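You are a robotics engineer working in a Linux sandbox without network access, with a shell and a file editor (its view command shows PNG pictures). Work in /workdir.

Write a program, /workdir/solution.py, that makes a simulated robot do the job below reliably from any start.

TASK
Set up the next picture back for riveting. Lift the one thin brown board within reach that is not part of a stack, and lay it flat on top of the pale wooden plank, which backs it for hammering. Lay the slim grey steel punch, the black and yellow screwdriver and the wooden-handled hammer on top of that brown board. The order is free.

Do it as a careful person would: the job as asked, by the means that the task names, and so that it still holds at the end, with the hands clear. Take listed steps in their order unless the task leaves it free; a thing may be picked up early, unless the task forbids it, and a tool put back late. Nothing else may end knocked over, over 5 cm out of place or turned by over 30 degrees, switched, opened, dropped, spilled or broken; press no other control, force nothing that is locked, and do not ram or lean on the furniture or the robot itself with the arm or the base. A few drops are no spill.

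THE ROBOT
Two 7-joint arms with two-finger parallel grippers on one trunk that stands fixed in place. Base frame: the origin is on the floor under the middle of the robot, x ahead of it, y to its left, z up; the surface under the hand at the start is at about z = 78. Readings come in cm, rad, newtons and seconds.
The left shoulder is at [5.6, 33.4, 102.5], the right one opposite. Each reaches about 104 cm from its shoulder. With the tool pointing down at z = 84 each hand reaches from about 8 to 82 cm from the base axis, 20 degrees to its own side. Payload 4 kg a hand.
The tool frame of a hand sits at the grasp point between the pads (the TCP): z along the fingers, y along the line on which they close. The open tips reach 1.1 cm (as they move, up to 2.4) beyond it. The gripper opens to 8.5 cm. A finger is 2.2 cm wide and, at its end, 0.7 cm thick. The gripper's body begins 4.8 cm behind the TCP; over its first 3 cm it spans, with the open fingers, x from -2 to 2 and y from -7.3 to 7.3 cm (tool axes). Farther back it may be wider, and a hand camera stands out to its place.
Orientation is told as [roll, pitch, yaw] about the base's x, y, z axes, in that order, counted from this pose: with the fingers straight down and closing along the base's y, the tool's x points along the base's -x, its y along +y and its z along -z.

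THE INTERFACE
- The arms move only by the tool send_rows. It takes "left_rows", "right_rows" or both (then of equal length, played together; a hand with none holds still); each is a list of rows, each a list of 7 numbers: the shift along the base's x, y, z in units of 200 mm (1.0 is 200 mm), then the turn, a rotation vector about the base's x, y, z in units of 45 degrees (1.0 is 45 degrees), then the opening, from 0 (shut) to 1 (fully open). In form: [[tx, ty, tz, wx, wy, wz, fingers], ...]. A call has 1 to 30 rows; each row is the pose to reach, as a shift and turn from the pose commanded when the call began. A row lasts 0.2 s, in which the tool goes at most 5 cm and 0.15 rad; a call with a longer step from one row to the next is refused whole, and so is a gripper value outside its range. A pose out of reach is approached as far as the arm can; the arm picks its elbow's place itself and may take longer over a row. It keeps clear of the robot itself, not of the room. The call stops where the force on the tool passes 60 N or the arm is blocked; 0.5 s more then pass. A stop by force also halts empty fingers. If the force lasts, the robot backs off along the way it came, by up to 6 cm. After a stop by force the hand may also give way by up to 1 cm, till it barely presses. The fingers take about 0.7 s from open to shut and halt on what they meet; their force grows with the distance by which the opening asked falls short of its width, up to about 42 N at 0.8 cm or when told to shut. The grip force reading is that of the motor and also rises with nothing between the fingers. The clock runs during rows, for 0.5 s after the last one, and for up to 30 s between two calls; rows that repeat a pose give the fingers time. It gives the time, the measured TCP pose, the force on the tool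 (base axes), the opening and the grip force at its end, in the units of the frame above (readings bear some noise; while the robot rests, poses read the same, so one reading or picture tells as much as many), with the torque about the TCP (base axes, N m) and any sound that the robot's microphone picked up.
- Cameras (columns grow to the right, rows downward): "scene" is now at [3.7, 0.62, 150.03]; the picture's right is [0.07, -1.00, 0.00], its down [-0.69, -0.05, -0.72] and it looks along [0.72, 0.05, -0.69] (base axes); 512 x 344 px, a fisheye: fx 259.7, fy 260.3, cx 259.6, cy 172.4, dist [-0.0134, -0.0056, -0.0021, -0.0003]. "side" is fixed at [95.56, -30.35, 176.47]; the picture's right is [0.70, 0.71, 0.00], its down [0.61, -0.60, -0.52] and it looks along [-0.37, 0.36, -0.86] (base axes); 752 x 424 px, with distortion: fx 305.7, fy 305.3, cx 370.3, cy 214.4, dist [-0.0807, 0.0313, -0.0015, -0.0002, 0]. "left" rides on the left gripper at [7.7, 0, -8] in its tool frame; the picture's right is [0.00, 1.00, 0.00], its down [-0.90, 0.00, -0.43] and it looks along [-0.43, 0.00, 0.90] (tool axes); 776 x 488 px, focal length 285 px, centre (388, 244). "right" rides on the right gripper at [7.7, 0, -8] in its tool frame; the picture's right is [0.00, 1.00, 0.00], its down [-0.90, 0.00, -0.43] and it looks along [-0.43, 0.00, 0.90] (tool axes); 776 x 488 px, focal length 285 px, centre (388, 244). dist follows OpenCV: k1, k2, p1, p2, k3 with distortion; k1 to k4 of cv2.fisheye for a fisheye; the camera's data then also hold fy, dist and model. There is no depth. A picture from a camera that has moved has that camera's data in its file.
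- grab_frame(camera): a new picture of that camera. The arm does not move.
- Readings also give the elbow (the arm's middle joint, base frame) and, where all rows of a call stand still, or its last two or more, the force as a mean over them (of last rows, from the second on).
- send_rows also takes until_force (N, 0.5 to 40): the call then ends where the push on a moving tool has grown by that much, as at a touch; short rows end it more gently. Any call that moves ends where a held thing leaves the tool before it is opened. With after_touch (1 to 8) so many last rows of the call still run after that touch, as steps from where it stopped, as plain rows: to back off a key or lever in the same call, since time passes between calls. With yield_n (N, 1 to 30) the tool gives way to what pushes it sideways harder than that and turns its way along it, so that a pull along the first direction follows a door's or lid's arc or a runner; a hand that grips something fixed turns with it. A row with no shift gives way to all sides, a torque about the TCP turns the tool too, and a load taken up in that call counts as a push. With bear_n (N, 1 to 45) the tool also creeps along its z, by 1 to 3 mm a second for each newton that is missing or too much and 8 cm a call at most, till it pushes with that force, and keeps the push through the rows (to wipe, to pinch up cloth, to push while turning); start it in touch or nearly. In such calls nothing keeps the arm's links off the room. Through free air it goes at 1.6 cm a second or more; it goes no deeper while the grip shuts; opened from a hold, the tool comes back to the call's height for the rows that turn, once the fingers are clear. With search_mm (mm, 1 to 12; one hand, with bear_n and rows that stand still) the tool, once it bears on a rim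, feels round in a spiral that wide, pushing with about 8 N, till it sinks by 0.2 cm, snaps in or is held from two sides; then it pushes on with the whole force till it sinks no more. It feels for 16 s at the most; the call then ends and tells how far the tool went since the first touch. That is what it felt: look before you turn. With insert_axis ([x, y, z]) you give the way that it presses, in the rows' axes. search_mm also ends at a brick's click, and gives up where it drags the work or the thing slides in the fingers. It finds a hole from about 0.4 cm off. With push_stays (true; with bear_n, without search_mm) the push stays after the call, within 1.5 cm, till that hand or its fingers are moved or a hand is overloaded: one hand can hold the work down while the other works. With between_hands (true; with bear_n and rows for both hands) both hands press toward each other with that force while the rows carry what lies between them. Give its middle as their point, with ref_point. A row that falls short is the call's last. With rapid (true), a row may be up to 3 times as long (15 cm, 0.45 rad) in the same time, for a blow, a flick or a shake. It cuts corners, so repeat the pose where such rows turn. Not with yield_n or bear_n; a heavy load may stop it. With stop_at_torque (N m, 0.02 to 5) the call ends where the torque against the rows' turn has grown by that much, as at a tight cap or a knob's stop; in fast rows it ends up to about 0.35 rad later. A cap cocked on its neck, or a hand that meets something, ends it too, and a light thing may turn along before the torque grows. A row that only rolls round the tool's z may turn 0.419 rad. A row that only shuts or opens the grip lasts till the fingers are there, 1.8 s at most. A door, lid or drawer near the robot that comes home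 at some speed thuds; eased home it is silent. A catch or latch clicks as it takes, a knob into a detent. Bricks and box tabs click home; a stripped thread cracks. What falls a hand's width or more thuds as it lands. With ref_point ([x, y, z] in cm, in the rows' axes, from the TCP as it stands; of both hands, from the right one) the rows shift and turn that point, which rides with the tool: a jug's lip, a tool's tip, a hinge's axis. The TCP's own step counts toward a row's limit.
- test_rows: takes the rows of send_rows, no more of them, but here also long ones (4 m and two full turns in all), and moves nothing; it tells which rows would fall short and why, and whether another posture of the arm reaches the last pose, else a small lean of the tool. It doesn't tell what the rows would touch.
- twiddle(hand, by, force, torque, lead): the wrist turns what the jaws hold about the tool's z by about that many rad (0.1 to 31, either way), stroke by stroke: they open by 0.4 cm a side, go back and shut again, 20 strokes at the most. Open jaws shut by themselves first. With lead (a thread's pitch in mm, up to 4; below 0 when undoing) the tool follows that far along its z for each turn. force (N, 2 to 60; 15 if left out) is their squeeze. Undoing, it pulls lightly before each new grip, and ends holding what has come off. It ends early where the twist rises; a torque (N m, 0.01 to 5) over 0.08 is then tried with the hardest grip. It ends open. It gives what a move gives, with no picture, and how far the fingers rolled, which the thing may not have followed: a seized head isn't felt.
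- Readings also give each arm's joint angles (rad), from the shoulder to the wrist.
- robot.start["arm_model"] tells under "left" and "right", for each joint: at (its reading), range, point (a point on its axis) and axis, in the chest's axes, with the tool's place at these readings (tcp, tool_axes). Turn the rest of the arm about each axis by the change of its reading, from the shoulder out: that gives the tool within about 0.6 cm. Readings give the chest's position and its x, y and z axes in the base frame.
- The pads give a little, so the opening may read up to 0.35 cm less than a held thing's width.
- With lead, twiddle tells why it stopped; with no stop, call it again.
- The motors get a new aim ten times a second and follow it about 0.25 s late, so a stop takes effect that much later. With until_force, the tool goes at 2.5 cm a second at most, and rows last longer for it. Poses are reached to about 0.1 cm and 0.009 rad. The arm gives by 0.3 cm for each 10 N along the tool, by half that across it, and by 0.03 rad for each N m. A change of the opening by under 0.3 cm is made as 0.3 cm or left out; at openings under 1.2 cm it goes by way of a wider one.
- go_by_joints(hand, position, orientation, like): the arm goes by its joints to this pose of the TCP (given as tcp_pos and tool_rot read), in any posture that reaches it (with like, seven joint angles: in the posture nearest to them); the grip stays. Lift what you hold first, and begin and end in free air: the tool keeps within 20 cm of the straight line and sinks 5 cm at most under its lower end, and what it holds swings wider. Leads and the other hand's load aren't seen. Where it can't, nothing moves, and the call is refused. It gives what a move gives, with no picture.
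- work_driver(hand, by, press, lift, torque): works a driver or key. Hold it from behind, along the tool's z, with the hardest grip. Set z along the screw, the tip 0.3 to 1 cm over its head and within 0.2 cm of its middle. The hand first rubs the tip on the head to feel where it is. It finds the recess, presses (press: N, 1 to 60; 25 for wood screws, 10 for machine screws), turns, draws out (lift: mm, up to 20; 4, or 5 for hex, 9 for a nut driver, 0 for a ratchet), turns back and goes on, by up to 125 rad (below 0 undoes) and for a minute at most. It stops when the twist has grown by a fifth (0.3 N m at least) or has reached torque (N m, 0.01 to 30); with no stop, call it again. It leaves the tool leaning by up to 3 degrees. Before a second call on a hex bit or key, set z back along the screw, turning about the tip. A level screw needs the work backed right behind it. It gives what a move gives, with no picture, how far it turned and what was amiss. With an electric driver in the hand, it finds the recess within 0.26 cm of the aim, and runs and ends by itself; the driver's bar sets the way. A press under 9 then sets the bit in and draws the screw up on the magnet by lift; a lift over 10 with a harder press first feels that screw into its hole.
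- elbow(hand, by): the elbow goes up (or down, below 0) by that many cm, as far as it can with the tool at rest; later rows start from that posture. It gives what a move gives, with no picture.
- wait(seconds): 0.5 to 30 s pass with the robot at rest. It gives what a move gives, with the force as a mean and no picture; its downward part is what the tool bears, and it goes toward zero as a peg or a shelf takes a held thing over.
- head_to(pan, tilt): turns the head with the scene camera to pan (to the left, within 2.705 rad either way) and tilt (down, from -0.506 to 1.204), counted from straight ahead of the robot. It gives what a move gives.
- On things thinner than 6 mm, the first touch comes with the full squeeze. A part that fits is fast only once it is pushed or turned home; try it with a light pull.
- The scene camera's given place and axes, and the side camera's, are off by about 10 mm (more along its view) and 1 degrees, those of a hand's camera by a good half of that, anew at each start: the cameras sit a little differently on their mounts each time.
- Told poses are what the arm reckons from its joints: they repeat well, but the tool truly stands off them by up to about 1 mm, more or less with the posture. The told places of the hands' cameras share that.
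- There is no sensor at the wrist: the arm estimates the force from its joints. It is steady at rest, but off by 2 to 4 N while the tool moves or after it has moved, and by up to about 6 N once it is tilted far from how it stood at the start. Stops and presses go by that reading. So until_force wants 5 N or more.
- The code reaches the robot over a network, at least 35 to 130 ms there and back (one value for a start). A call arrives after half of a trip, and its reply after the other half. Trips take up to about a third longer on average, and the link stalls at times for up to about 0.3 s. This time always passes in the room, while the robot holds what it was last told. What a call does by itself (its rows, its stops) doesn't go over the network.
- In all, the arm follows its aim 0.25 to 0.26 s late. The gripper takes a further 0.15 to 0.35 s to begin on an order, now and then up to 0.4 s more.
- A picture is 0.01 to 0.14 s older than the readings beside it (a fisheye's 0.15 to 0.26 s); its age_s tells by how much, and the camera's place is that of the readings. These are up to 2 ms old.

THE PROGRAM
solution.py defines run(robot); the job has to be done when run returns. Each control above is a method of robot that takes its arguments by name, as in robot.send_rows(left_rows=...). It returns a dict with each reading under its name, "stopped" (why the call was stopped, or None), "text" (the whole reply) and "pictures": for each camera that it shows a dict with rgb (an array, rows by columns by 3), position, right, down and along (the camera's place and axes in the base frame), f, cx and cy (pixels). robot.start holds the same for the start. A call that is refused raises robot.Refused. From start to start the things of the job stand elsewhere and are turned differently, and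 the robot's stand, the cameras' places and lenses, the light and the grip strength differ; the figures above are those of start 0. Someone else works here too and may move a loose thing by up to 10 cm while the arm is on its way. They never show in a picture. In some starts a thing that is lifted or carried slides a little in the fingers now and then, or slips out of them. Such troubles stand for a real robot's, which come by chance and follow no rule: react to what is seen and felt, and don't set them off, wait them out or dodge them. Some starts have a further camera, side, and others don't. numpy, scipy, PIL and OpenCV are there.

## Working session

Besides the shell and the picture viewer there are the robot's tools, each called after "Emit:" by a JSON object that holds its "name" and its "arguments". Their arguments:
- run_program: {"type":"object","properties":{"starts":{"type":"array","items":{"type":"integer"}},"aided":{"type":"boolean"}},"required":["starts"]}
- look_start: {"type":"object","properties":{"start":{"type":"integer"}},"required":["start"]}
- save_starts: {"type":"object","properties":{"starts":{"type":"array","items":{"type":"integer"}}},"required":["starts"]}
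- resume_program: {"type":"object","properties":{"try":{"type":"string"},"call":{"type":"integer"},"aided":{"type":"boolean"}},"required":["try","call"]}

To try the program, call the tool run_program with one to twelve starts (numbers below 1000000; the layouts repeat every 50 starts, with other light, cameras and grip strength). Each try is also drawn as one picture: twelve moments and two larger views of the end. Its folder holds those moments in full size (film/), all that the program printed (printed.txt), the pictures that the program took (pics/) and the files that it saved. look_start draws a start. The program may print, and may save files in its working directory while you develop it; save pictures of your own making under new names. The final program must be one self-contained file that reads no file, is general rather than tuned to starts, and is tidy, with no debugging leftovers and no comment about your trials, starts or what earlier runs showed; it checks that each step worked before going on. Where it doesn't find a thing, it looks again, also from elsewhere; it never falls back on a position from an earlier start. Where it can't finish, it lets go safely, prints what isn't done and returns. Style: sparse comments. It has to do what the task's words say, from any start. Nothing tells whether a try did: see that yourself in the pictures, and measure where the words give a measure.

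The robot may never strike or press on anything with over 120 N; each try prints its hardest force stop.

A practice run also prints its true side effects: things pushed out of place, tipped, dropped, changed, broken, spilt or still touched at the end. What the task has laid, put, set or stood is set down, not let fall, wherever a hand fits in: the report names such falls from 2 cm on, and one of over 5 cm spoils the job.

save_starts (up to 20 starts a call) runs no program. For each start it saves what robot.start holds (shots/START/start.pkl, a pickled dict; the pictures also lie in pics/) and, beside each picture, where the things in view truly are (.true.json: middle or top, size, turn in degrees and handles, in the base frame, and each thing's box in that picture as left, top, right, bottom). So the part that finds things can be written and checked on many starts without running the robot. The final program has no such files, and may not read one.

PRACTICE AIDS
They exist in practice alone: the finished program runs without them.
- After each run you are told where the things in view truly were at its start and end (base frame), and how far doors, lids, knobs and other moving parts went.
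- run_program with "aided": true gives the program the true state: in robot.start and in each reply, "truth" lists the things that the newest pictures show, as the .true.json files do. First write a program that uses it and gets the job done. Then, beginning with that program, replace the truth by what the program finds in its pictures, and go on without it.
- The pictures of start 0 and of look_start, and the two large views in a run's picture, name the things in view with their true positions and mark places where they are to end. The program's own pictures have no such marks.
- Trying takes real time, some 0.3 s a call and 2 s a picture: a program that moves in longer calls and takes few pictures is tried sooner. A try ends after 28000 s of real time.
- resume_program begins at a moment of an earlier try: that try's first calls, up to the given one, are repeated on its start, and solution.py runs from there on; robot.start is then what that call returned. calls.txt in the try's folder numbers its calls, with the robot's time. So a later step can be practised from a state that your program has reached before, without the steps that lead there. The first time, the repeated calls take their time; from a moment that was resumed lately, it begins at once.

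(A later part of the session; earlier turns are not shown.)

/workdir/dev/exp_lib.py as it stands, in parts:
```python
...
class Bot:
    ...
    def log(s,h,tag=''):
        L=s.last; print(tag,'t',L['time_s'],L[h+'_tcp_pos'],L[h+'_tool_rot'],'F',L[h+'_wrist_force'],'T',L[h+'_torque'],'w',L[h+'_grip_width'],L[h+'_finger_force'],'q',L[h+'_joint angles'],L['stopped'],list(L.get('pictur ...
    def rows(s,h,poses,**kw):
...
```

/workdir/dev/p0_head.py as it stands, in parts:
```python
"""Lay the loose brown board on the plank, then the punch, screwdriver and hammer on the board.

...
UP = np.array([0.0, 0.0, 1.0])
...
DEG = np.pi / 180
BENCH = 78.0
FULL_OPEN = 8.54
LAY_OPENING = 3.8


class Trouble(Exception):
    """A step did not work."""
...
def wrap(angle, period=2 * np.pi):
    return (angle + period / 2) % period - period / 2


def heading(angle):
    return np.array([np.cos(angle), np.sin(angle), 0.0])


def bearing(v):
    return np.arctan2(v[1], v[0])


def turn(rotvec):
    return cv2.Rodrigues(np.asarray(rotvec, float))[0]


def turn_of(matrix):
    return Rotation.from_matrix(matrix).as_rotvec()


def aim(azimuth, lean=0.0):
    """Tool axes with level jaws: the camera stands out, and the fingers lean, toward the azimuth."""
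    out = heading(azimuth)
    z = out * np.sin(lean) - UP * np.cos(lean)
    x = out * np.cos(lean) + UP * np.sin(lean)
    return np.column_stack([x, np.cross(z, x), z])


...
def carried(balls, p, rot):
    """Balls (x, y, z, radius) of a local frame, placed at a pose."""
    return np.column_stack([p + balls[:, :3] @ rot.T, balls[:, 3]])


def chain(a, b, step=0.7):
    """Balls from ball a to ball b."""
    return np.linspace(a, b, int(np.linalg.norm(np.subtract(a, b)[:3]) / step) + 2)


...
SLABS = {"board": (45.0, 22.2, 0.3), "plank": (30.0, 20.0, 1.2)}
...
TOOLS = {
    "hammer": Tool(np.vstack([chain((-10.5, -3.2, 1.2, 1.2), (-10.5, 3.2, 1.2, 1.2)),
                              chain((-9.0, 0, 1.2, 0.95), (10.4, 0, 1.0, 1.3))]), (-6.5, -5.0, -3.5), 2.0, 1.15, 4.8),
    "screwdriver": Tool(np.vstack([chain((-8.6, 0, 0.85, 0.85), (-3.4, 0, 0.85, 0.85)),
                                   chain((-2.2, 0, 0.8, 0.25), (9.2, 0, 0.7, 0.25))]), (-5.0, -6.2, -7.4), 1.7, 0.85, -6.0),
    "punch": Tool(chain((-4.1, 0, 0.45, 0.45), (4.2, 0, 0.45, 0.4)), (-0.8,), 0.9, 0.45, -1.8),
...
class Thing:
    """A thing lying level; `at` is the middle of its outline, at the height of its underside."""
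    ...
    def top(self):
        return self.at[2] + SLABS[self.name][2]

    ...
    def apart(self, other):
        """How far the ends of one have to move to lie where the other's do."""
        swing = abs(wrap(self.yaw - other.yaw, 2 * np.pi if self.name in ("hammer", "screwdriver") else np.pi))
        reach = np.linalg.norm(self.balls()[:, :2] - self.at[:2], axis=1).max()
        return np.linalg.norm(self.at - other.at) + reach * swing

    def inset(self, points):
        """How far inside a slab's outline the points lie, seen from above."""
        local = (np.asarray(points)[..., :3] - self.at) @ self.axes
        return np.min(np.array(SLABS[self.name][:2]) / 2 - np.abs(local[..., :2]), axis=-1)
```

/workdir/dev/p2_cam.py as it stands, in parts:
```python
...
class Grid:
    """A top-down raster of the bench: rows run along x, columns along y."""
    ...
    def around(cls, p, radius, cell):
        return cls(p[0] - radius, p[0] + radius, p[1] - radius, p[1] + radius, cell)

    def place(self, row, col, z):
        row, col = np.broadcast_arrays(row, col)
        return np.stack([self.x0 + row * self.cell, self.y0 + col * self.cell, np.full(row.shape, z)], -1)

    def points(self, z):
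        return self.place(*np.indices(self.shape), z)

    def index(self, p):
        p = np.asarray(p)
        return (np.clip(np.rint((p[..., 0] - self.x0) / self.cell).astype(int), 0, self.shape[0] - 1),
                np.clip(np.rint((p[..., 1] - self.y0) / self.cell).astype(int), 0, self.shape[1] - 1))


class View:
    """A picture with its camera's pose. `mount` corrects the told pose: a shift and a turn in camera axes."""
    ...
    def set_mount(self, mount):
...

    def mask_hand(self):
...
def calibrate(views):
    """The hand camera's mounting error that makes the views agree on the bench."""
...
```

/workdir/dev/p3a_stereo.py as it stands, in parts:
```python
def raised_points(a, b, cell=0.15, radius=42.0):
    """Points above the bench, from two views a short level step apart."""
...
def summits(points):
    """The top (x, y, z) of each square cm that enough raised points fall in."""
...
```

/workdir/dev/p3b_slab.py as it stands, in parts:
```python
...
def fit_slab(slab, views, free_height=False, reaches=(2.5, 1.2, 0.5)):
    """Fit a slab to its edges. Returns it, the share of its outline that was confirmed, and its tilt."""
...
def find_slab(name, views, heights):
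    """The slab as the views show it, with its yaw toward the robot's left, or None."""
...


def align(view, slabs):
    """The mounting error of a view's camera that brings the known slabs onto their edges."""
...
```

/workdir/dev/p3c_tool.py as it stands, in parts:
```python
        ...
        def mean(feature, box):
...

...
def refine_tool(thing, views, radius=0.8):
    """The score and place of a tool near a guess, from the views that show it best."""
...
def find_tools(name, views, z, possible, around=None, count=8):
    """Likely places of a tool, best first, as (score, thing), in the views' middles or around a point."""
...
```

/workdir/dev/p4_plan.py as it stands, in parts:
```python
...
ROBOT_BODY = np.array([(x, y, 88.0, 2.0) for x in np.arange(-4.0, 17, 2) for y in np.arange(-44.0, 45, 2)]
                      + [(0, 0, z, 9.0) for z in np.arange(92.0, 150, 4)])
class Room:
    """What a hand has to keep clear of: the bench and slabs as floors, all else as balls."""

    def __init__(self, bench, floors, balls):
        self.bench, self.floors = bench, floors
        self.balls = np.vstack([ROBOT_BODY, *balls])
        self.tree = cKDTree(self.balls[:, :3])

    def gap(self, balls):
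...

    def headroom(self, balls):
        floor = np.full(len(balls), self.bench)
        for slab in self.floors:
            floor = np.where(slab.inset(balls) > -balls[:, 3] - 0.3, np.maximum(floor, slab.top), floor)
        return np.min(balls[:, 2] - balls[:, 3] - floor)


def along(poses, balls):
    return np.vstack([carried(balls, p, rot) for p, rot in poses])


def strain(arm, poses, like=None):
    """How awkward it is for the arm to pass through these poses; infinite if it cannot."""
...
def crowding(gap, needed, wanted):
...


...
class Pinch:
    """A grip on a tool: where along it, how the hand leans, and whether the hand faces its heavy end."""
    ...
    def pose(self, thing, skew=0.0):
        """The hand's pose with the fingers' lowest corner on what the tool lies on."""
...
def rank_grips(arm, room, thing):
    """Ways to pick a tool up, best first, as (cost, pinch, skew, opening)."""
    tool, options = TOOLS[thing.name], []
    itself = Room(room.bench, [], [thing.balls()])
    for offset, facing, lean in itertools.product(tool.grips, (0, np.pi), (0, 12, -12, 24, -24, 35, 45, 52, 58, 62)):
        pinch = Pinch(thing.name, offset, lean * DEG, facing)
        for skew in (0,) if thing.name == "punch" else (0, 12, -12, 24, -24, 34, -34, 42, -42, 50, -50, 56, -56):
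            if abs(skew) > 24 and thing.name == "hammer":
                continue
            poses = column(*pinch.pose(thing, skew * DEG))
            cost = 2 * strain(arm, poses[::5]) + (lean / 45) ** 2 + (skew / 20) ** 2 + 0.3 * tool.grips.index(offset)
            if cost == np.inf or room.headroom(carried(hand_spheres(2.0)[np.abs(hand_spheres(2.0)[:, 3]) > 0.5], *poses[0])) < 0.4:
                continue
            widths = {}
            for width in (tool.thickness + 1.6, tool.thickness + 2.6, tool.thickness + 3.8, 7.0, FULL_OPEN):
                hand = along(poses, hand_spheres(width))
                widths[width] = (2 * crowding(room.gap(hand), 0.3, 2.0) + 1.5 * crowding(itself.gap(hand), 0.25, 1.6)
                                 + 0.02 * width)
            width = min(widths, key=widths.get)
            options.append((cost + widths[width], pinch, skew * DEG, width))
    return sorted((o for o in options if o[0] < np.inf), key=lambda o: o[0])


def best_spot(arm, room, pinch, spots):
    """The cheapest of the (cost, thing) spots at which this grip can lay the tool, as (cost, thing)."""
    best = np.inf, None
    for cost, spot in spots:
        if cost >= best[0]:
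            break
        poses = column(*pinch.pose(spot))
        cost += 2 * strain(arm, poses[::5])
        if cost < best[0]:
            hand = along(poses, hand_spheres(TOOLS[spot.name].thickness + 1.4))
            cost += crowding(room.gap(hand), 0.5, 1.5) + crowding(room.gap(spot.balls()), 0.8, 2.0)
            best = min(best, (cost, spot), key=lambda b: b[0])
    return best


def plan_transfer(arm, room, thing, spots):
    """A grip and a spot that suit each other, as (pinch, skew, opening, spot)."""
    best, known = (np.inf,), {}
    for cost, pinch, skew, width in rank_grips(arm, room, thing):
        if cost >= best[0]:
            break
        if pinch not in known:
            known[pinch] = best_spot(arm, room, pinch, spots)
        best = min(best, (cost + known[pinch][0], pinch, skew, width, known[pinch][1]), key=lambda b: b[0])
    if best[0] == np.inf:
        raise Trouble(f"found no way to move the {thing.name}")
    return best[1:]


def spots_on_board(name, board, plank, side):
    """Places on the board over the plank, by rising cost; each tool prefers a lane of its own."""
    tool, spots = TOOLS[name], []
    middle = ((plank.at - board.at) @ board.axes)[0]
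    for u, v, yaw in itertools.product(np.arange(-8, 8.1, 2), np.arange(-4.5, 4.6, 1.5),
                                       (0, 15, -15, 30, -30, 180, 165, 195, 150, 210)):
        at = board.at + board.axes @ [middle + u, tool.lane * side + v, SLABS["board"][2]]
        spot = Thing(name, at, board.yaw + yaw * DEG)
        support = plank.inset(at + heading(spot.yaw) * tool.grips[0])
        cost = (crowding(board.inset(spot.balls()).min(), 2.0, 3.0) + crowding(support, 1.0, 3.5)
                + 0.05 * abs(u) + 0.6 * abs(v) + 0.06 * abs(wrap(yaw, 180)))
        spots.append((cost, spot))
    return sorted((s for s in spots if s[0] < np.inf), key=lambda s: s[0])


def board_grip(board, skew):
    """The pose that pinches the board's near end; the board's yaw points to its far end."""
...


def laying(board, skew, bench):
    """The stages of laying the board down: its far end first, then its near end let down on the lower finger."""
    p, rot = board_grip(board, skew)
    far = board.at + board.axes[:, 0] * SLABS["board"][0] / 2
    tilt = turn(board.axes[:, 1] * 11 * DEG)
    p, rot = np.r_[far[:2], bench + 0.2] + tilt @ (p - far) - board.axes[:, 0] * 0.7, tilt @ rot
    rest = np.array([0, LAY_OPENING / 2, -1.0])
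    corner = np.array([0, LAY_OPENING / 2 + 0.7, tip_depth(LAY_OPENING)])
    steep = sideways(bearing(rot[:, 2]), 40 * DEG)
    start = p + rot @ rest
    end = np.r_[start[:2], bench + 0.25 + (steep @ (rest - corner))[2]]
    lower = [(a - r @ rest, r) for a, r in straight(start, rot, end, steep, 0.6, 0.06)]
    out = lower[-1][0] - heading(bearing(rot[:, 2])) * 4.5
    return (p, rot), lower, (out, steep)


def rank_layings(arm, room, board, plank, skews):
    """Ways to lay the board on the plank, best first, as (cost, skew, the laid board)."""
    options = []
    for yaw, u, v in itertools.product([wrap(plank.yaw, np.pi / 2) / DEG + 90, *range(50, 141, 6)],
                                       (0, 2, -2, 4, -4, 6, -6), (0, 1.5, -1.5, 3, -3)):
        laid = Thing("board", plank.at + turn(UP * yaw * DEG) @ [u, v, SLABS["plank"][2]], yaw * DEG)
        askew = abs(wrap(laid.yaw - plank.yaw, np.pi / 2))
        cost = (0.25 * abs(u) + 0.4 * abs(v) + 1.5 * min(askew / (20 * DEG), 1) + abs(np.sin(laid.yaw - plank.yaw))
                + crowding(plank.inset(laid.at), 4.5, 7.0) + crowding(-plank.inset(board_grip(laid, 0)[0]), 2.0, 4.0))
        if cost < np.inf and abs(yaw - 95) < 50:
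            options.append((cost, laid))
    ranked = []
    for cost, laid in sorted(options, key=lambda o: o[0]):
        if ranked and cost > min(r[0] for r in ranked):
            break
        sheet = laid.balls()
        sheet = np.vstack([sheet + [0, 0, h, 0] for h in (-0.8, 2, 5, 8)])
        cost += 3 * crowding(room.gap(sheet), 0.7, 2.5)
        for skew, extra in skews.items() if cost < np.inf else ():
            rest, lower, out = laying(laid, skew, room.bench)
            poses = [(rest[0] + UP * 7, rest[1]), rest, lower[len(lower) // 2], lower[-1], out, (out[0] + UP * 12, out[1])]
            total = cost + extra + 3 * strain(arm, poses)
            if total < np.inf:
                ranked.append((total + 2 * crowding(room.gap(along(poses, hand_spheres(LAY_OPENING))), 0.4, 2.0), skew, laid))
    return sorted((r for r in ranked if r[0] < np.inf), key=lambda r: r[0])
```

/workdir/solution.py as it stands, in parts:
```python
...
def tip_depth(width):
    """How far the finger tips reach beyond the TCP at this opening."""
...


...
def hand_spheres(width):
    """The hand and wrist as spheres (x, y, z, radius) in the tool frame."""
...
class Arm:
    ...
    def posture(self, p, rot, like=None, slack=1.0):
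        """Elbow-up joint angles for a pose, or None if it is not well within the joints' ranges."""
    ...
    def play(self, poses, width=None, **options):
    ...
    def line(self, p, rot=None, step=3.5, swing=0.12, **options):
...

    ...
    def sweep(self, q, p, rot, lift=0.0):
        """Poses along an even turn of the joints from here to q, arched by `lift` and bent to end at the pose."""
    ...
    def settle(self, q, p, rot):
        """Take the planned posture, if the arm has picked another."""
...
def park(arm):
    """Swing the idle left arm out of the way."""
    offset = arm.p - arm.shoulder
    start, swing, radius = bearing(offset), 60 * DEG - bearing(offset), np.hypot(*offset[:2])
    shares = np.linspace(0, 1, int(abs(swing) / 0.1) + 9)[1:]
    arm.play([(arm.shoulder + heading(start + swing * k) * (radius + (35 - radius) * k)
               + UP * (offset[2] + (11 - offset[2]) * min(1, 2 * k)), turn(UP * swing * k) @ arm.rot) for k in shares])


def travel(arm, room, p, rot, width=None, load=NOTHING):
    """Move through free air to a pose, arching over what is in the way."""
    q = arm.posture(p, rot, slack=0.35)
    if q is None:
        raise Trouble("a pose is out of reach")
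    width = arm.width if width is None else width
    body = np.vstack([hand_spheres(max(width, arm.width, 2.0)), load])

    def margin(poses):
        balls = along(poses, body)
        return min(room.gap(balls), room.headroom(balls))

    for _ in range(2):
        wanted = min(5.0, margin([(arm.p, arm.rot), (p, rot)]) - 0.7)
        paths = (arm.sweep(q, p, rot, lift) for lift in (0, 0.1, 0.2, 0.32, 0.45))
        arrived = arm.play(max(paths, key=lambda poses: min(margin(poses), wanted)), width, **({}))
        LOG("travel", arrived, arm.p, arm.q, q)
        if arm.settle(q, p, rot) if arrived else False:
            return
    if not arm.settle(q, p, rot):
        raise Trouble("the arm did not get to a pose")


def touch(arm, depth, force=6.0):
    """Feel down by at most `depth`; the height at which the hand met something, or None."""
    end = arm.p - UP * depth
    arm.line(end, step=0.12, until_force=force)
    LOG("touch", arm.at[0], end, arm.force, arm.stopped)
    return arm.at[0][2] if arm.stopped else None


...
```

```bash
cd /workdir/dev && python - <<'EOF'
s=open('p4_plan.py').read()
a=s.index('def rank_layings(')
s=s[:a]+'''def grip_route(board, skew):
    """The poses on the way to pinching and lifting the board."""
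    p, rot = board_grip(board, skew)
    return [(p - rot[:, 2] * 7 + UP * 12, rot), (p - rot[:, 2] * 7, rot), (p, rot), (p + UP * 5, rot)]


def board_skews(arm, room, board):
    """The cost of each angle at which the hand can take the board."""
    costs = {}
    for skew in np.arange(-30, 31, 10) * DEG:
        poses = grip_route(board, skew)
        costs[skew] = ((skew / (25 * DEG)) ** 2 + 3 * strain(arm, poses)
                       + 2 * crowding(room.gap(along(poses, hand_spheres(PINCH_OPENING))), 0.4, 2.0))
    return {skew: cost for skew, cost in costs.items() if cost < np.inf}


def laying_route(board, skew):
    rest, lower, out = laying(board, skew)
    return [(rest[0] + UP * 7, rest[1]), rest, lower[len(lower) // 2], lower[-1], out, (out[0] + UP * 12, out[1])]


def airspace(board):
    sheet = board.balls()
    return np.vstack([sheet + [0, 0, h, 0] for h in (-0.8, 2, 5, 8)])


def plan_laying(arm, room, plank, skews):
    """The best way to lay the board on the plank, as (cost, skew, the laid board)."""
    options = []
    for yaw, u, v in itertools.product([wrap(plank.yaw, np.pi / 2) / DEG + 90, *range(50, 141, 6)],
                                       (0, 2, -2, 4, -4, 6, -6), (0, 1.5, -1.5, 3, -3)):
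        laid = Thing("board", plank.at + turn(UP * yaw * DEG) @ [u, v, SLABS["plank"][2]], yaw * DEG)
        askew = abs(wrap(laid.yaw - plank.yaw, np.pi / 2))
        cost = (0.25 * abs(u) + 0.4 * abs(v) + 1.5 * min(askew / (20 * DEG), 1) + abs(np.sin(laid.yaw - plank.yaw))
                + crowding(plank.inset(laid.at), 4.5, 7.0) + crowding(-plank.inset(board_grip(laid, 0)[0]), 2.0, 4.0))
        options.append((cost, laid))
    best = np.inf, None, None
    for cost, laid in sorted(options, key=lambda o: o[0]):
        if cost >= best[0]:
            break
        cost += 3 * crowding(room.gap(airspace(laid)), 0.7, 2.5)
        for skew, extra in skews.items() if cost < best[0] else ():
            poses = laying_route(laid, skew)
            total = cost + extra + 3 * strain(arm, poses)
            if total < best[0]:
                total += 2 * crowding(room.gap(along(poses, hand_spheres(LAY_OPENING))), 0.4, 2.0)
                best = min(best, (total, skew, laid), key=lambda b: b[0])
    return best


def spots_on_bench(thing, nearest_x):
    """Places on the bench to set a tool aside, nearest first; the bench is known to reach as near as nearest_x."""
    spots = [(0.05 * np.hypot(dx, dy) + 0.002 * abs(turned), Thing(thing.name, thing.at + [dx, dy, 0], thing.yaw + turned * DEG))
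             for dx, dy, turned in itertools.product(range(-12, 21, 4), range(-28, 29, 4), (0, 45, -45, 90, -90))]
    return sorted((s for s in spots if s[1].balls()[:, 0].min() > nearest_x), key=lambda s: s[0])


def viewpoint(arm, room, point, distance, avoid=None):
    """A pose from which the hand's camera looks down on a point, if wanted from another side than `avoid`."""
    options = []
    for azimuth, lean in itertools.product(np.arange(-180, 180, 20) * DEG, np.array([15, 30, 45, 60]) * DEG):
        rot = aim(azimuth, lean)
        p = point - rot @ (LENS + SIGHT * distance)
        poses = [(p + rot[:, 1] * side * BASELINE, rot) for side in (-0.5, 0.5)]
        cost = 2 * strain(arm, poses) + 2 * lean + 0.1 * np.linalg.norm(turn_of(rot @ arm.rot.T))
        if cost < np.inf:
            cost += crowding(room.clearance(along(poses, hand_spheres(FULL_OPEN))), 3.0, 6.0)
            options.append((cost + (0 if avoid is None else np.cos(azimuth - avoid)), p, rot))
    cost, p, rot = min(options, key=lambda o: o[0], default=(np.inf, None, None))
    if cost == np.inf:
        raise Trouble("found no place to look from")
    return p, rot
'''
s=s.replace('def laying(board, skew, bench):','def laying(board, skew):').replace('np.r_[far[:2], bench + 0.2]','np.r_[far[:2], BENCH + 0.2]').replace('start[:2], bench + 0.25','start[:2], BENCH + 0.25')
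s=s.replace('''        return np.min(balls[:, 2] - balls[:, 3] - floor)
''','''        return np.min(balls[:, 2] - balls[:, 3] - floor)

    def clearance(self, balls):
        return min(self.gap(balls), self.headroom(balls))
''')
s=s.replace('def spots_on_board(name, board, plank, side):','def spots_on_board(name, board, plank):').replace('tool.lane * side + v','tool.lane + v')
s=s.replace('''            if cost == np.inf or room.headroom(carried(hand_spheres(2.0)[np.abs(hand_spheres(2.0)[:, 3]) > 0.5], *poses[0])) < 0.4:''','''            if cost == np.inf or room.headroom(carried(body, *poses[0])) < 0.4:''')
s=s.replace('''    itself = Room(room.bench, [], [thing.balls()])
''','''    itself = Room([], [thing.balls()])
    body = hand_spheres(2.0)[hand_spheres(2.0)[:, 3] > 0.5]
''')
s=s.replace('''    def __init__(self, bench, floors, balls):
        self.bench, self.floors = bench, floors''','''    def __init__(self, floors, balls, bench=BENCH):
        self.bench, self.floors = bench, floors''')
open('p4_plan.py','w').write(s)
s=open('p0_head.py').read()
s=s.replace('''LAY_OPENING = 3.8
''','''PINCH_OPENING = 3.4
LAY_OPENING = 3.8
LENS = np.array([7.7, 0.0, -8.0])
SIGHT = np.array([-0.22, 0.0, 0.975])
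BASELINE = 7.0
NOTHING = np.zeros((0, 4))
''')
open('p0_head.py','w').write(s)
EOF
cat > p5_move.py <<'EOF'


# ---------------------------------------------------------------- moving

def park(arm):
    """Swing the idle left arm out of the way."""
    offset = arm.p - arm.shoulder
    start, swing, radius = bearing(offset), 60 * DEG - bearing(offset), np.hypot(*offset[:2])
    shares = np.linspace(0, 1, int(abs(swing) / 0.1) + 9)[1:]
    arm.play([(arm.shoulder + heading(start + swing * k) * (radius + (35 - radius) * k)
               + UP * (offset[2] + (11 - offset[2]) * min(1, 2 * k)), turn(UP * swing * k) @ arm.rot) for k in shares])


def need(done, what):
    if not done:
        raise Trouble(what)


def travel(arm, room, p, rot, width=None, load=NOTHING):
    """Move through free air to a pose, arching over what is in the way."""
    q = arm.posture(p, rot, slack=0.35)
    need(q is not None, "a pose is out of reach")
    width = arm.width if width is None else width
    body = np.vstack([hand_spheres(max(width, arm.width, 2.0)), load])
    margin = lambda poses: room.clearance(along(poses, body))
    for _ in range(2):
        wanted = min(5.0, margin([(arm.p, arm.rot), (p, rot)]) - 0.7)
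        path = max((arm.sweep(q, p, rot, lift) for lift in (0, 0.1, 0.2, 0.32, 0.45)),
                   key=lambda poses: min(margin(poses), wanted))
        arrived = arm.play(path, width)
        LOG("travel", arrived, round(margin(path), 1), round(wanted, 1), arm.p, arm.q - q, arm.stopped)
        need(not arm.stopped, f"the hand was stopped on its way: {arm.stopped}")
        if arrived:
            break
    need(arm.settle(q, p, rot), "the arm did not get to a pose")


def touch(arm, depth, force=6.0):
    """Feel down by at most `depth`; the height at which the hand met something, or None."""
    arm.line(arm.p - UP * depth, step=0.12, until_force=force)
    LOG("touch", arm.at[0], arm.force, arm.stopped)
    return arm.at[0][2] if arm.stopped else None


def holds(arm, name):
    thickness = TOOLS[name].thickness if name in TOOLS else SLABS[name][2]
    LOG("holds", name, arm.gap, arm.force, arm.torque)
    return max(0.12, thickness - 0.5) < arm.gap < thickness + 0.6


def pick(arm, thing, pinch, skew):
    """Close on a tool from just above it and lift it; returns how far over the planned height it was taken."""
    p, rot = pinch.pose(thing, skew)
    shorter = (tip_depth(TOOLS[thing.name].thickness) - tip_depth(arm.width)) * np.cos(pinch.lean)
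    need(arm.line(p + UP * 3.5, rot, step=2.0) and arm.line(p + UP * (0.9 - shorter), step=0.5, until_force=9),
         f"a finger met something beside the {thing.name}")
    met = touch(arm, 1.5)
    rise = 0.15 + (0.0 if met is None else met + shorter - p[2])
    LOG("rise", rise)
    need(rise < 0.7, f"the fingers did not get down beside the {thing.name}")
    arm.line(p + UP * rise, rot, step=0.5)
    arm.grip(0)
    need(holds(arm, thing.name), f"the fingers did not close on the {thing.name}")
    need(arm.line(p + UP * 2, rot, step=0.7) and arm.line(p + UP * 12, rot, step=2.5) and holds(arm, thing.name),
         f"the {thing.name} did not come along")
    return rise


def put(arm, room, spot, pinch, rise):
    """Carry the held tool over and set it down."""
    p, rot = pinch.pose(spot)
    load = carried(carried(spot.balls(), -p, np.eye(3)), np.zeros(3), rot.T)
    travel(arm, room, p + UP * 12, rot, load=load)
    need(arm.line(p + UP * 4.5, step=2.5), f"the {spot.name} did not get down to its place")
    if arm.line(p + UP * (rise + 0.6), step=0.5, until_force=9):
        touch(arm, 0.6)
    need(holds(arm, spot.name), f"the {spot.name} left the fingers")
    arm.grip(TOOLS[spot.name].thickness + 1.4)
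    arm.line(arm.p + UP * 2, step=0.7)
    arm.line(p + UP * 12, rot, step=2.5)
EOF
cat > p6_job.py <<'EOF'


# ---------------------------------------------------------------- the job

# Where the hand stands to survey the bench: (position, azimuth and lean in degrees).
STATIONS = [((44, -34, 108), 145, 10), ((48, -4, 107), 170, 14), ((44, 12, 108), 120, 25), ((44, 30, 108), 80, 35),
            ((58, 12, 110), 0, 28), ((52, -14, 106), -50, 22), ((44, -36, 106), -30, 20), ((74, -26, 106), -10, 35),
            ((84, -4, 105), 15, 45)]
OTHER_STATIONS = [((70, -12, 105), 50, 25), ((66, -34, 104), 10, 15), ((46, -42, 104), -90, 15), ((42, -20, 104), -120, 10),
                  ((40, -4, 104), 90, 15), ((50, 20, 106), 40, 35), ((66, 22, 108), 50, 45)]
LIKELY, SURE = 0.33, 0.5


def unexplained(tops, things):
    """The raised spots that are no part of these things."""
    for thing in things:
        if thing.name in SLABS:
            own = (thing.inset(tops) > -1.6) & (np.abs(tops[:, 2] - thing.top) < 2.5)
        else:
            balls = thing.balls()
            distance, nearest = cKDTree(balls[:, :2]).query(tops[:, :2])
            own = (distance < balls[nearest, 3] + 1.4) & (tops[:, 2] < thing.at[2] + 2 * balls[nearest, 2] - 2 * thing.at[2] + 1.2)
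        tops = tops[~own]
    return tops


def columns(tops):
    """Balls that fill the space from the bench up to each top."""
    layers = [tops[tops[:, 2] - depth > BENCH + 0.4] - UP * (depth + 0.5) for depth in range(22)]
    return np.pad(np.vstack(layers), ((0, 0), (0, 1)), constant_values=0.5)


class Job:
    def __init__(self, robot):
        self.robot, self.arm = robot, Arm(robot, "right")
        self.mount, self.head_mount = None, np.zeros(6)
        self.things = {}
        self.leads = {name: [] for name in TOOLS}
        self.tops, self.stand = np.zeros((0, 3)), np.zeros((0, 3))
        self.undone = ["board", "screwdriver", "hammer", "punch"]

    # ------------------------------------------------------------ knowing the bench

    def room(self, *without, extra=NOTHING):
        if self.mount is None:
            return Room([], [], BENCH + 18)
        things = [thing for name, thing in self.things.items() if name not in without]
        clutter = columns(np.vstack([unexplained(self.tops, self.things.values()), self.stand]))
        return Room([t for t in things if t.name in SLABS], [clutter, extra, *(t.balls() for t in things if t.name in TOOLS)])

    def update(self, thing):
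        """Note a thing's new place, and free its old one."""
        if thing.name in self.things:
            self.tops = unexplained(self.tops, [self.things[thing.name]])
        self.things[thing.name] = thing

    def look(self, camera="right"):
        self.robot.wait(seconds=0.5)
        picture = self.robot.grab_frame(camera=camera)["pictures"][camera]
        if camera == "scene":
            return View(picture, self.head_mount)
        return View(picture, np.zeros(6) if self.mount is None else self.mount, self.arm)

    def scan(self, poses, baseline=BASELINE):
        """Take a pair of pictures at each pose, and map what stands up from the bench."""
        pairs = []
        for p, rot in poses:
            travel(self.arm, self.room(), p - rot[:, 1] * baseline / 2, rot, FULL_OPEN)
            first = self.look()
            self.arm.line(p + rot[:, 1] * baseline / 2)
            pairs.append((first, self.look()))
        if self.mount is None:
            self.mount = calibrate([first for first, _ in pairs])
            LOG("mount", self.mount * [1, 1, 1, 57, 57, 57])
            for view in itertools.chain(*pairs):
                view.set_mount(self.mount)
                view.mask_hand()
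        self.tops = np.vstack([self.tops, *(summits(raised_points(*pair)) for pair in pairs)])
        return [pair[i % 2] for i, pair in enumerate(pairs)] if len(pairs) > 2 else list(itertools.chain(*pairs))

    def survey(self, stations):
        return self.scan([(np.array(p, float), aim(azimuth * DEG, lean * DEG)) for p, azimuth, lean in stations])

    def inspect(self, point, distance=33.0, sides=1):
        """Views of a point from one or two sides."""
        poses = [viewpoint(self.arm, self.room(), point, distance)]
        if sides == 2:
            poses.append(viewpoint(self.arm, self.room(), point, distance, avoid=bearing(poses[0][1][:, 0])))
        return self.scan(poses)

    def level(self, point):
        """The height of what a tool at this point would lie on."""
        slabs = [t for t in self.things.values() if t.name in SLABS and t.at[2] < BENCH + 3 and t.inset(point) > 0]
        return max((slab.top for slab in slabs), default=BENCH)

    def sightings(self, name, views, around=None):
        """Places where the views may show a tool, best first, as (score, thing)."""
        others = [t for t in self.things.values() if t.name != name]
        tops = unexplained(self.tops, others)
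        tall = tops[tops[:, 2] > BENCH + 2.8 * TOOLS[name].axis_height]
        taken = cKDTree(np.vstack([ROBOT_BODY[:, :2], tall[:, :2], *(t.balls()[:, :2] for t in others if t.name in TOOLS)]))

        def possible(thing):
            middle = thing.at + heading(thing.yaw) * TOOLS[name].grips[0]
            return (abs(self.level(middle) - thing.at[2]) < 0.1 and taken.query(thing.balls()[:, :2])[0].mean() > 1.5
                    and np.linalg.norm(middle[:2] - self.arm.shoulder[:2]) < 104 and middle[0] > 20)

        levels = {BENCH}
        if "board" not in self.undone:
            levels.add(self.things["board"].top)
        found = sorted((m for z in levels for m in find_tools(name, views, z, possible, around)), key=lambda m: -m[0])
        LOG("sightings", name, [(round(float(s), 2), t.at.round(1).tolist(), round(t.yaw / DEG)) for s, t in found[:3]])
        return [m for m in found if m[0] > LIKELY]

    def follow_up(self, views, names):
        """Keep the places where these tools may be; the likeliest counts as the tool until a close look tells."""
        for name in names:
            self.leads[name] = sorted(self.leads[name] + self.sightings(name, views), key=lambda m: -m[0])
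            if self.leads[name] and self.leads[name][0][0] > SURE:
                self.things[name] = self.leads[name][0][1]

    def get_to_know(self):
        self.robot.head_to(pan=0.15, tilt=0.93)
        park(Arm(self.robot, "left"))
        self.arm.line(np.r_[self.arm.p[:2], BENCH + 34])
        views = []
        for stations in (STATIONS, OTHER_STATIONS):
            views += self.survey(stations)
            plank = find_slab("plank", views, [BENCH])
            board = find_slab("board", views, np.arange(BENCH + 1, BENCH + 18, 2.5))
            if plank and board:
                break
        need(plank and board, "the board and the plank were not both found")
        self.things = {"plank": plank, "board": board}
        self.tops = unexplained(self.tops, [plank, board])
        disc = Grid.around(board.at, 6.5, 1.0).points(board.at[2] - 0.5).reshape(-1, 3)
        self.stand = disc[np.linalg.norm(disc - board.at, axis=1) < 5.8]
        self.follow_up(views, TOOLS)

    # ------------------------------------------------------------ the tools

    def locate(self, name):
        """Where a tool is taken to lie; looks for it again when no lead is left."""
        for stations in (OTHER_STATIONS, STATIONS):
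            if name not in self.things and not self.leads[name]:
                self.follow_up(self.survey(stations), [name])
        if name not in self.things:
            need(self.leads[name], f"the {name} is nowhere to be seen")
            self.things[name] = self.leads[name][0][1]
        return self.things[name]

    def drop_lead(self, name):
        thing = self.things.pop(name)
        self.leads[name] = [m for m in self.leads[name] if m[1].apart(thing) > 4]

    def spot_near(self, name, views, point):
        """Look for a tool in close views; notes and returns it, or None."""
        found = self.sightings(name, views, point)
        if not found or found[0][0] < SURE:
            return None
        self.update(found[0][1])
        self.leads[name] = []
        return found[0][1]

    def carry(self, name, spots, extra=NOTHING):
        """Pick a tool up and set it down on one of the spots, looking at it anew at each stage of the approach."""
        arm, thing = self.arm, self.locate(name)
        try:
            pinch, skew, width, spot = plan_transfer(arm, self.room(name), thing, spots, self.room(name, extra=extra))
        except Trouble:
            pinch = None
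        LOG("plan", thing, pinch and (pinch, skew, width, spot))
        if pinch is None:
            views = self.inspect(thing.at, 24.0)
        else:
            p, rot = pinch.pose(thing, skew)
            views = self.scan([(p + UP * 12, rot)], 5.0)
        if not self.spot_near(name, views, thing.at):
            self.drop_lead(name)
            raise Trouble(f"the {name} is not where it seemed to be")
        thing = self.things[name]
        pinch, skew, width, spot = plan_transfer(arm, self.room(name), thing, spots, self.room(name, extra=extra))
        LOG("plan", thing, (pinch, skew, width, spot))
        p, rot = pinch.pose(thing, skew)
        travel(arm, self.room(), p + UP * 12, rot, width)
        need(arm.line(p + UP * 4.5, step=2.5), f"the hand did not get down to the {name}")
        view = self.look()
        score, seen = refine_tool(thing, [view], 1.5)
        rival = max(self.sightings(name, [view], thing.at), key=lambda m: m[0], default=(0, None))
        LOG("low", round(score, 2), round(seen.apart(thing), 2), round(rival[0], 2), rival[1] and round(rival[1].apart(thing), 1))
        if rival[0] > score + 0.08 and rival[1].apart(thing) > 3 or score < LIKELY:
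            if rival[0] > SURE:
                self.update(rival[1])
            raise Trouble(f"the {name} has been moved")
        rise = pick(arm, thing, pinch, skew)
        self.tops = unexplained(self.tops, [self.things.pop(name)])
        put(arm, self.room(), spot, pinch, rise)
        self.things[name] = spot

    def let_go(self):
        """Set down whatever is held, open and rise."""
        arm = self.arm
        if arm.width == 0:
            if arm.gap > 0.12 and arm.line(np.r_[arm.p[:2], min(arm.p[2], BENCH + 1.5)], step=0.5, until_force=7):
                touch(arm, 1.5)
            arm.grip(arm.gap + 1.6)
        arm.line(np.r_[arm.p[:2], max(arm.p[2], min(arm.p[2] + 12, BENCH + 15))], step=1.5)

    def move_tool(self, name, spots, extra=NOTHING):
        for _ in range(8):
            try:
                return self.carry(name, spots(), extra)
            except Trouble as trouble:
                print(f"Trying again: {trouble}.")
                lost = self.arm.p * [1, 1, 0] + UP * BENCH if self.arm.width == 0 else None
                self.let_go()
                if lost is not None and name not in self.things:
                    self.spot_near(name, self.inspect(lost, 28.0), lost)
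        raise Trouble(f"the {name} could not be moved")

    # ------------------------------------------------------------ the board

    def plan_board(self, *without):
        room = self.room("board", *without)
        return plan_laying(self.arm, room, self.things["plank"], board_skews(self.arm, room, self.things["board"]))

    def make_room(self):
        """Set aside the tools that lie where the board or the hand has to go."""
        cost, skew, laid = self.plan_board(*TOOLS)
        need(laid, "found no way to lay the board")
        LOG("board costs", cost, self.plan_board()[0])
        if self.plan_board()[0] < cost + 3:
            return
        route = grip_route(self.things["board"], skew) + laying_route(laid, skew)
        space = np.vstack([airspace(laid), along(route, hand_spheres(LAY_OPENING))]) + [0, 0, 0, 2.0]
        for name in TOOLS:
            if name in self.things and Room([], [space]).gap(self.things[name].balls()) < 0:
                nearest_x = min(self.things["plank"].at[0], self.things[name].at[0]) - 1
                self.move_tool(name, lambda: spots_on_bench(self.locate(name), nearest_x), space)

    def lay_board(self):
        arm, board = self.arm, self.things["board"]
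        _, skew, laid = self.plan_board()
        need(laid, "found no way to lay the board")
        LOG("laying", skew / DEG, laid, (laid.at - self.things["plank"].at))
        above, before, grip, lifted = grip_route(board, skew)
        travel(arm, self.room(), *above, PINCH_OPENING)
        self.head_mount = align(self.look("scene"), [board, self.things["plank"]])
        need(arm.line(*before), "the hand did not get to the board")
        seen, support, _ = fit_slab(board, [self.look("scene")])
        LOG("head", self.head_mount * [1, 1, 1, 57, 57, 57], seen.apart(board), support)
        need(arm.line(*grip, step=0.5, until_force=9), "the fingers met the board's edge")
        arm.grip(0)
        need(holds(arm, "board"), "the fingers did not close on the board")
        need(arm.line(*lifted, step=1.0) and holds(arm, "board"), "the board did not come along")
        p, rot = board_grip(laid, skew)
        need(arm.line(np.r_[p[:2], lifted[0][2]], rot, step=2.5, swing=0.06) and holds(arm, "board"), "the board was lost")
        plank, support, _ = fit_slab(self.things["plank"], [self.look()])
        LOG("plank again", plank.apart(self.things["plank"]), support)
        held = replace(laid, at=np.r_[laid.at[:2], board.at[2] + 5])
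        seen, support, tilt = fit_slab(held, [self.look("scene")], free_height=True)
        LOG("held", seen.at - held.at, (seen.yaw - held.yaw) / DEG, support, tilt / DEG)
        rest, lower, out = laying(laid, skew)
        need(arm.line(rest[0] + UP * 3, rest[1], step=1.5, swing=0.04) and arm.line(rest[0], step=0.6)
             and holds(arm, "board"), "the board did not get down")
        arm.grip(LAY_OPENING)
        self.things["board"] = laid
        need(arm.play(lower) and arm.line(out[0], step=0.5), "the hand did not get out from under the board")
        arm.line(out[0] + UP * 12)

    def board_lies_well(self, views):
        board, support, tilt = fit_slab(self.things["board"], views, free_height=True)
        plank = self.things["plank"]
        LOG("laid", board.at - self.things["board"].at, (board.yaw - self.things["board"].yaw) / DEG, support, tilt / DEG)
        if support < 0.5 or tilt > 2 * DEG or abs(board.at[2] - plank.top) > 0.6 or plank.inset(board.at) < 3:
            return False
        self.things["board"] = replace(board, at=np.r_[board.at[:2], plank.top])
        return True

    # ------------------------------------------------------------ all of it

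    def do(self):
        self.get_to_know()
        self.make_room()
        old_place = self.things["board"].at * [1, 1, 0] + UP * BENCH
        self.lay_board()
        need(self.board_lies_well(self.inspect(self.things["board"].at)), "the board does not lie flat on the plank")
        self.undone.remove("board")
        self.follow_up(self.inspect(old_place + [4, -10, 0], sides=2), TOOLS)
        for _ in range(3):
            for name in self.undone:
                try:
                    self.move_tool(name, lambda: spots_on_board(name, self.things["board"], self.things["plank"]))
                except Trouble as trouble:
                    print(f"Leaving it for now: {trouble}.")
            views = self.inspect(self.things["board"].at)
            need(self.board_lies_well(views), "the board does not lie flat on the plank")
            self.undone = [name for name in TOOLS if not self.is_on_board(name, views)]
            if not self.undone:
                return

    def is_on_board(self, name, views):
        board = self.things["board"]
        thing = self.spot_near(name, views, board.at)
        return thing is not None and board.inset(thing.balls()).min() > 0.3


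def run(robot):
    job = Job(robot)
    try:
        job.do()
    except (Trouble, robot.Refused) as trouble:
        print(f"Stopping: {trouble}.")
        job.let_go()
    print("Not done: " + ", ".join(job.undone) + "." if job.undone else "The board and the three tools are in place.")
EOF
python - <<'EOF'
s=open('p4_plan.py').read()
s=s.replace('def plan_transfer(arm, room, thing, spots):','def plan_transfer(arm, room, thing, spots, room_there):').replace('best_spot(arm, room, pinch, spots)\n        best =','best_spot(arm, room_there, pinch, spots)\n        best =')
open('p4_plan.py','w').write(s)
s=open('p6_job.py').read()
s=s.replace("(tops[:, 2] < thing.at[2] + 2 * balls[nearest, 2] - 2 * thing.at[2] + 1.2)","(tops[:, 2] < balls[nearest, 2] + balls[nearest, 3] + 1.2)")
open('p6_job.py','w').write(s)
EOF
cat > mk.py <<'EOF'
import sys,re
parts='p0_head p1_arm p2_cam p3a_stereo p3b_slab p3c_tool p4_plan p5_move p6_job'.split()
src=''.join(open(f'/workdir/dev/{p}.py').read() for p in parts)
if 'final' in sys.argv:
    src=''.join(l for l in src.splitlines(True) if not l.lstrip().startswith('LOG('))
else:
    src+='''

import time as _time
np.set_printoptions(precision=2,suppress=True,linewidth=200)
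_f=open('log.txt','w'); _t0=_time.process_time()
def LOG(*a): print('%4.0f'%(_time.process_time()-_t0),*[round(float(x),2) if isinstance(x,float) else x for x in a],file=_f,flush=True)
Thing.__repr__=lambda t:'%s(%.1f %.1f %.1f %d)'%(t.name,*t.at,round(t.yaw/DEG))
Pinch.__repr__=lambda t:'pinch(%.1f lean %d face %d)'%(t.offset,round(t.lean/DEG),round(t.facing/DEG))
_print=print
def print(*a,**k):
    _print(*a,**k)
    if not k: _print('>>>>',*a,file=_f,flush=True)
'''
open('/workdir/solution.py','w').write(src)
EOF
python mk.py && cd /tmp && python -c "
import sys; sys.path.insert(0,'/workdir'); import solution" && wc -l /workdir/solution.py
```

```text
1345 /workdir/solution.py
```

Emit:
{"name": "run_program", "arguments": {"starts": [2,4]}}

```text
start 2: the program ran to its end; ended at 275 s after 201 calls; force stops 0; side effects: none; picture: runs/010_start2/film.png
truly, at the start (base frame, cm): work board middle [77.0, 23.0, 87.4], turned -90.0 degrees; scrap plank middle [48.7, 28.6, 78.6], turned -108.0 degrees; nail punch middle [60.1, -37.0, 78.5], turned 137.0 degrees; screwdriver middle [97.1, -11.7, 78.9], turned 96.0 degrees; hammer middle [74.4, -13.5, 79.2], turned -129.0 degrees; hand cleaner tub middle [77.0, 23.0, 82.5], turned -90.0 degrees
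truly, at the end (base frame, cm): work board middle [48.5, 29.0, 79.3], turned -100.0 degrees; scrap plank middle [48.7, 28.6, 78.6], turned -108.0 degrees; nail punch middle [49.6, 24.5, 80.0], turned -100.0 degrees; screwdriver middle [97.1, -11.7, 78.9], turned 96.0 degrees; hammer middle [43.9, 28.8, 80.7], turned -100.0 degrees; lid middle [77.0, 23.0, 86.8], turned -90.0 degrees; hand cleaner tub middle [77.0, 23.0, 82.5], turned -90.0 degrees; picture hanger middle [76.3, 0.7, 78.1], turned -150.0 degrees; paint brush middle [44.0, 80.0, 78.8], turned -82.0 degrees; picture hanger ring middle [77.1, -0.7, 78.1], turned to -2.9 degrees (shut 0.0, open 100.0)
truly, parts that move: picture hanger ring turns from 0 (shut) to 100 (open) degrees: -2.9 at the start, -2.9 to -2.9 on the way, -2.9 at the end; picture hanger ring turns from 0 (shut) to 100 (open) degrees: -2.9 at the start, -2.9 to -2.9 on the way, -2.9 at the end; picture hanger ring turns from 0 (shut) to 100 (open) degrees: 26.7 at the start, 26.7 to 26.7 on the way, 26.7 at the end; picture hanger ring turns from 0 (shut) to 100 (open) degrees: 5.9 at the start, 5.9 to 5.9 on the way, 5.9 at the end; picture hanger ring turns from 0 (shut) to 100 (open) degrees: 29.5 at the start, 29.5 to 29.5 on the way, 29.5 at the end
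Trying again: a pose is out of reach.
Trying again: a pose is out of reach.
Trying again: a pose is out of reach.
Trying again: a pose is out of reach.
Trying again: a pose is out of reach.
Trying again: a pose is out of reach.
Trying again: a pose is out of reach.
Trying again: a pose is out of reach.
Leaving it for now: the screwdriver could not be moved.
Trying again: a pose is out of reach.
Trying again: a pose is out of reach.
Trying again: a pose is out of reach.
Trying again: a pose is out of reach.
Trying again: a pose is out of reach.
Trying again: a pose is out of reach.
Trying again: a pose is out of reach.
Trying again: a pose is out of reach.
Leaving it for now: the screwdriver could not be moved.
Trying again: a pose is out of reach.
Trying again: a pose is out of reach.
Trying again: a pose is out of reach.
Trying again: a pose is out of reach.
Trying again: a pose is out of reach.
Trying again: a pose is out of reach.
Trying again: a pose is out of reach.
Trying again: a pose is out of reach.
Leaving it for now: the screwdriver could not be moved.
Not done: screwdriver.

start 4: the program ran to its end; ended at 278 s after 205 calls; force stops 0; side effects: none; picture: runs/010_start4/film.png
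truly, at the start (base frame, cm): work board middle [72.0, 18.0, 87.4], turned -90.0 degrees; scrap plank middle [41.9, 14.5, 78.6], turned 97.0 degrees; nail punch middle [47.0, -51.4, 78.5], turned -151.0 degrees; screwdriver middle [99.4, -4.7, 78.9], turned 12.0 degrees; hammer middle [62.6, -21.5, 79.2], turned 157.0 degrees; hand cleaner tub middle [72.0, 18.0, 82.5], turned -90.0 degrees
truly, at the end (base frame, cm): work board middle [41.9, 14.7, 79.3], turned -83.0 degrees; scrap plank middle [41.9, 14.5, 78.6], turned 97.0 degrees; nail punch middle [47.0, -51.4, 78.5], turned -151.0 degrees; screwdriver middle [48.2, 15.3, 80.3], turned 97.0 degrees; hammer middle [37.0, 13.7, 80.7], turned 97.0 degrees; paint brush middle [39.0, 75.0, 78.8], turned -82.0 degrees; glue bottle middle [39.0, 91.0, 86.7], turned -80.0 degrees; hand cleaner tub middle [72.0, 18.0, 82.5], turned -90.0 degrees
truly, parts that move: picture hanger ring turns from 0 (shut) to 100 (open) degrees: -2.9 at the start, -2.9 to 29.5 on the way, -2.9 at the end; picture hanger ring turns from 0 (shut) to 100 (open) degrees: 26.7 at the start, 26.7 to 26.7 on the way, 26.7 at the end; picture hanger ring turns from 0 (shut) to 100 (open) degrees: 29.5 at the start, 29.5 to 29.5 on the way, 29.5 at the end; picture hanger ring turns from 0 (shut) to 100 (open) degrees: 5.9 at the start, 5.9 to 5.9 on the way, 5.9 at the end; picture hanger ring turns from 0 (shut) to 100 (open) degrees: -6.9 at the start, -6.9 to -6.9 on the way, -6.9 at the end
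Trying again: found no place to look from.
Trying again: found no place to look from.
Trying again: found no place to look from.
Trying again: found no place to look from.
Trying again: found no place to look from.
Trying again: found no place to look from.
Trying again: found no place to look from.
Trying again: found no place to look from.
Leaving it for now: the punch could not be moved.
Trying again: found no place to look from.
Trying again: found no place to look from.
Trying again: found no place to look from.
Trying again: found no place to look from.
Trying again: found no place to look from.
Trying again: found no place to look from.
Trying again: found no place to look from.
Trying again: found no place to look from.
Leaving it for now: the punch could not be moved.
Trying again: found no place to look from.
Trying again: found no place to look from.
Trying again: found no place to look from.
Trying again: found no place to look from.
Trying again: found no place to look from.
Trying again: found no place to look from.
Trying again: found no place to look from.
Trying again: found no place to look from.
Leaving it for now: the punch could not be moved.
Not done: punch.
```

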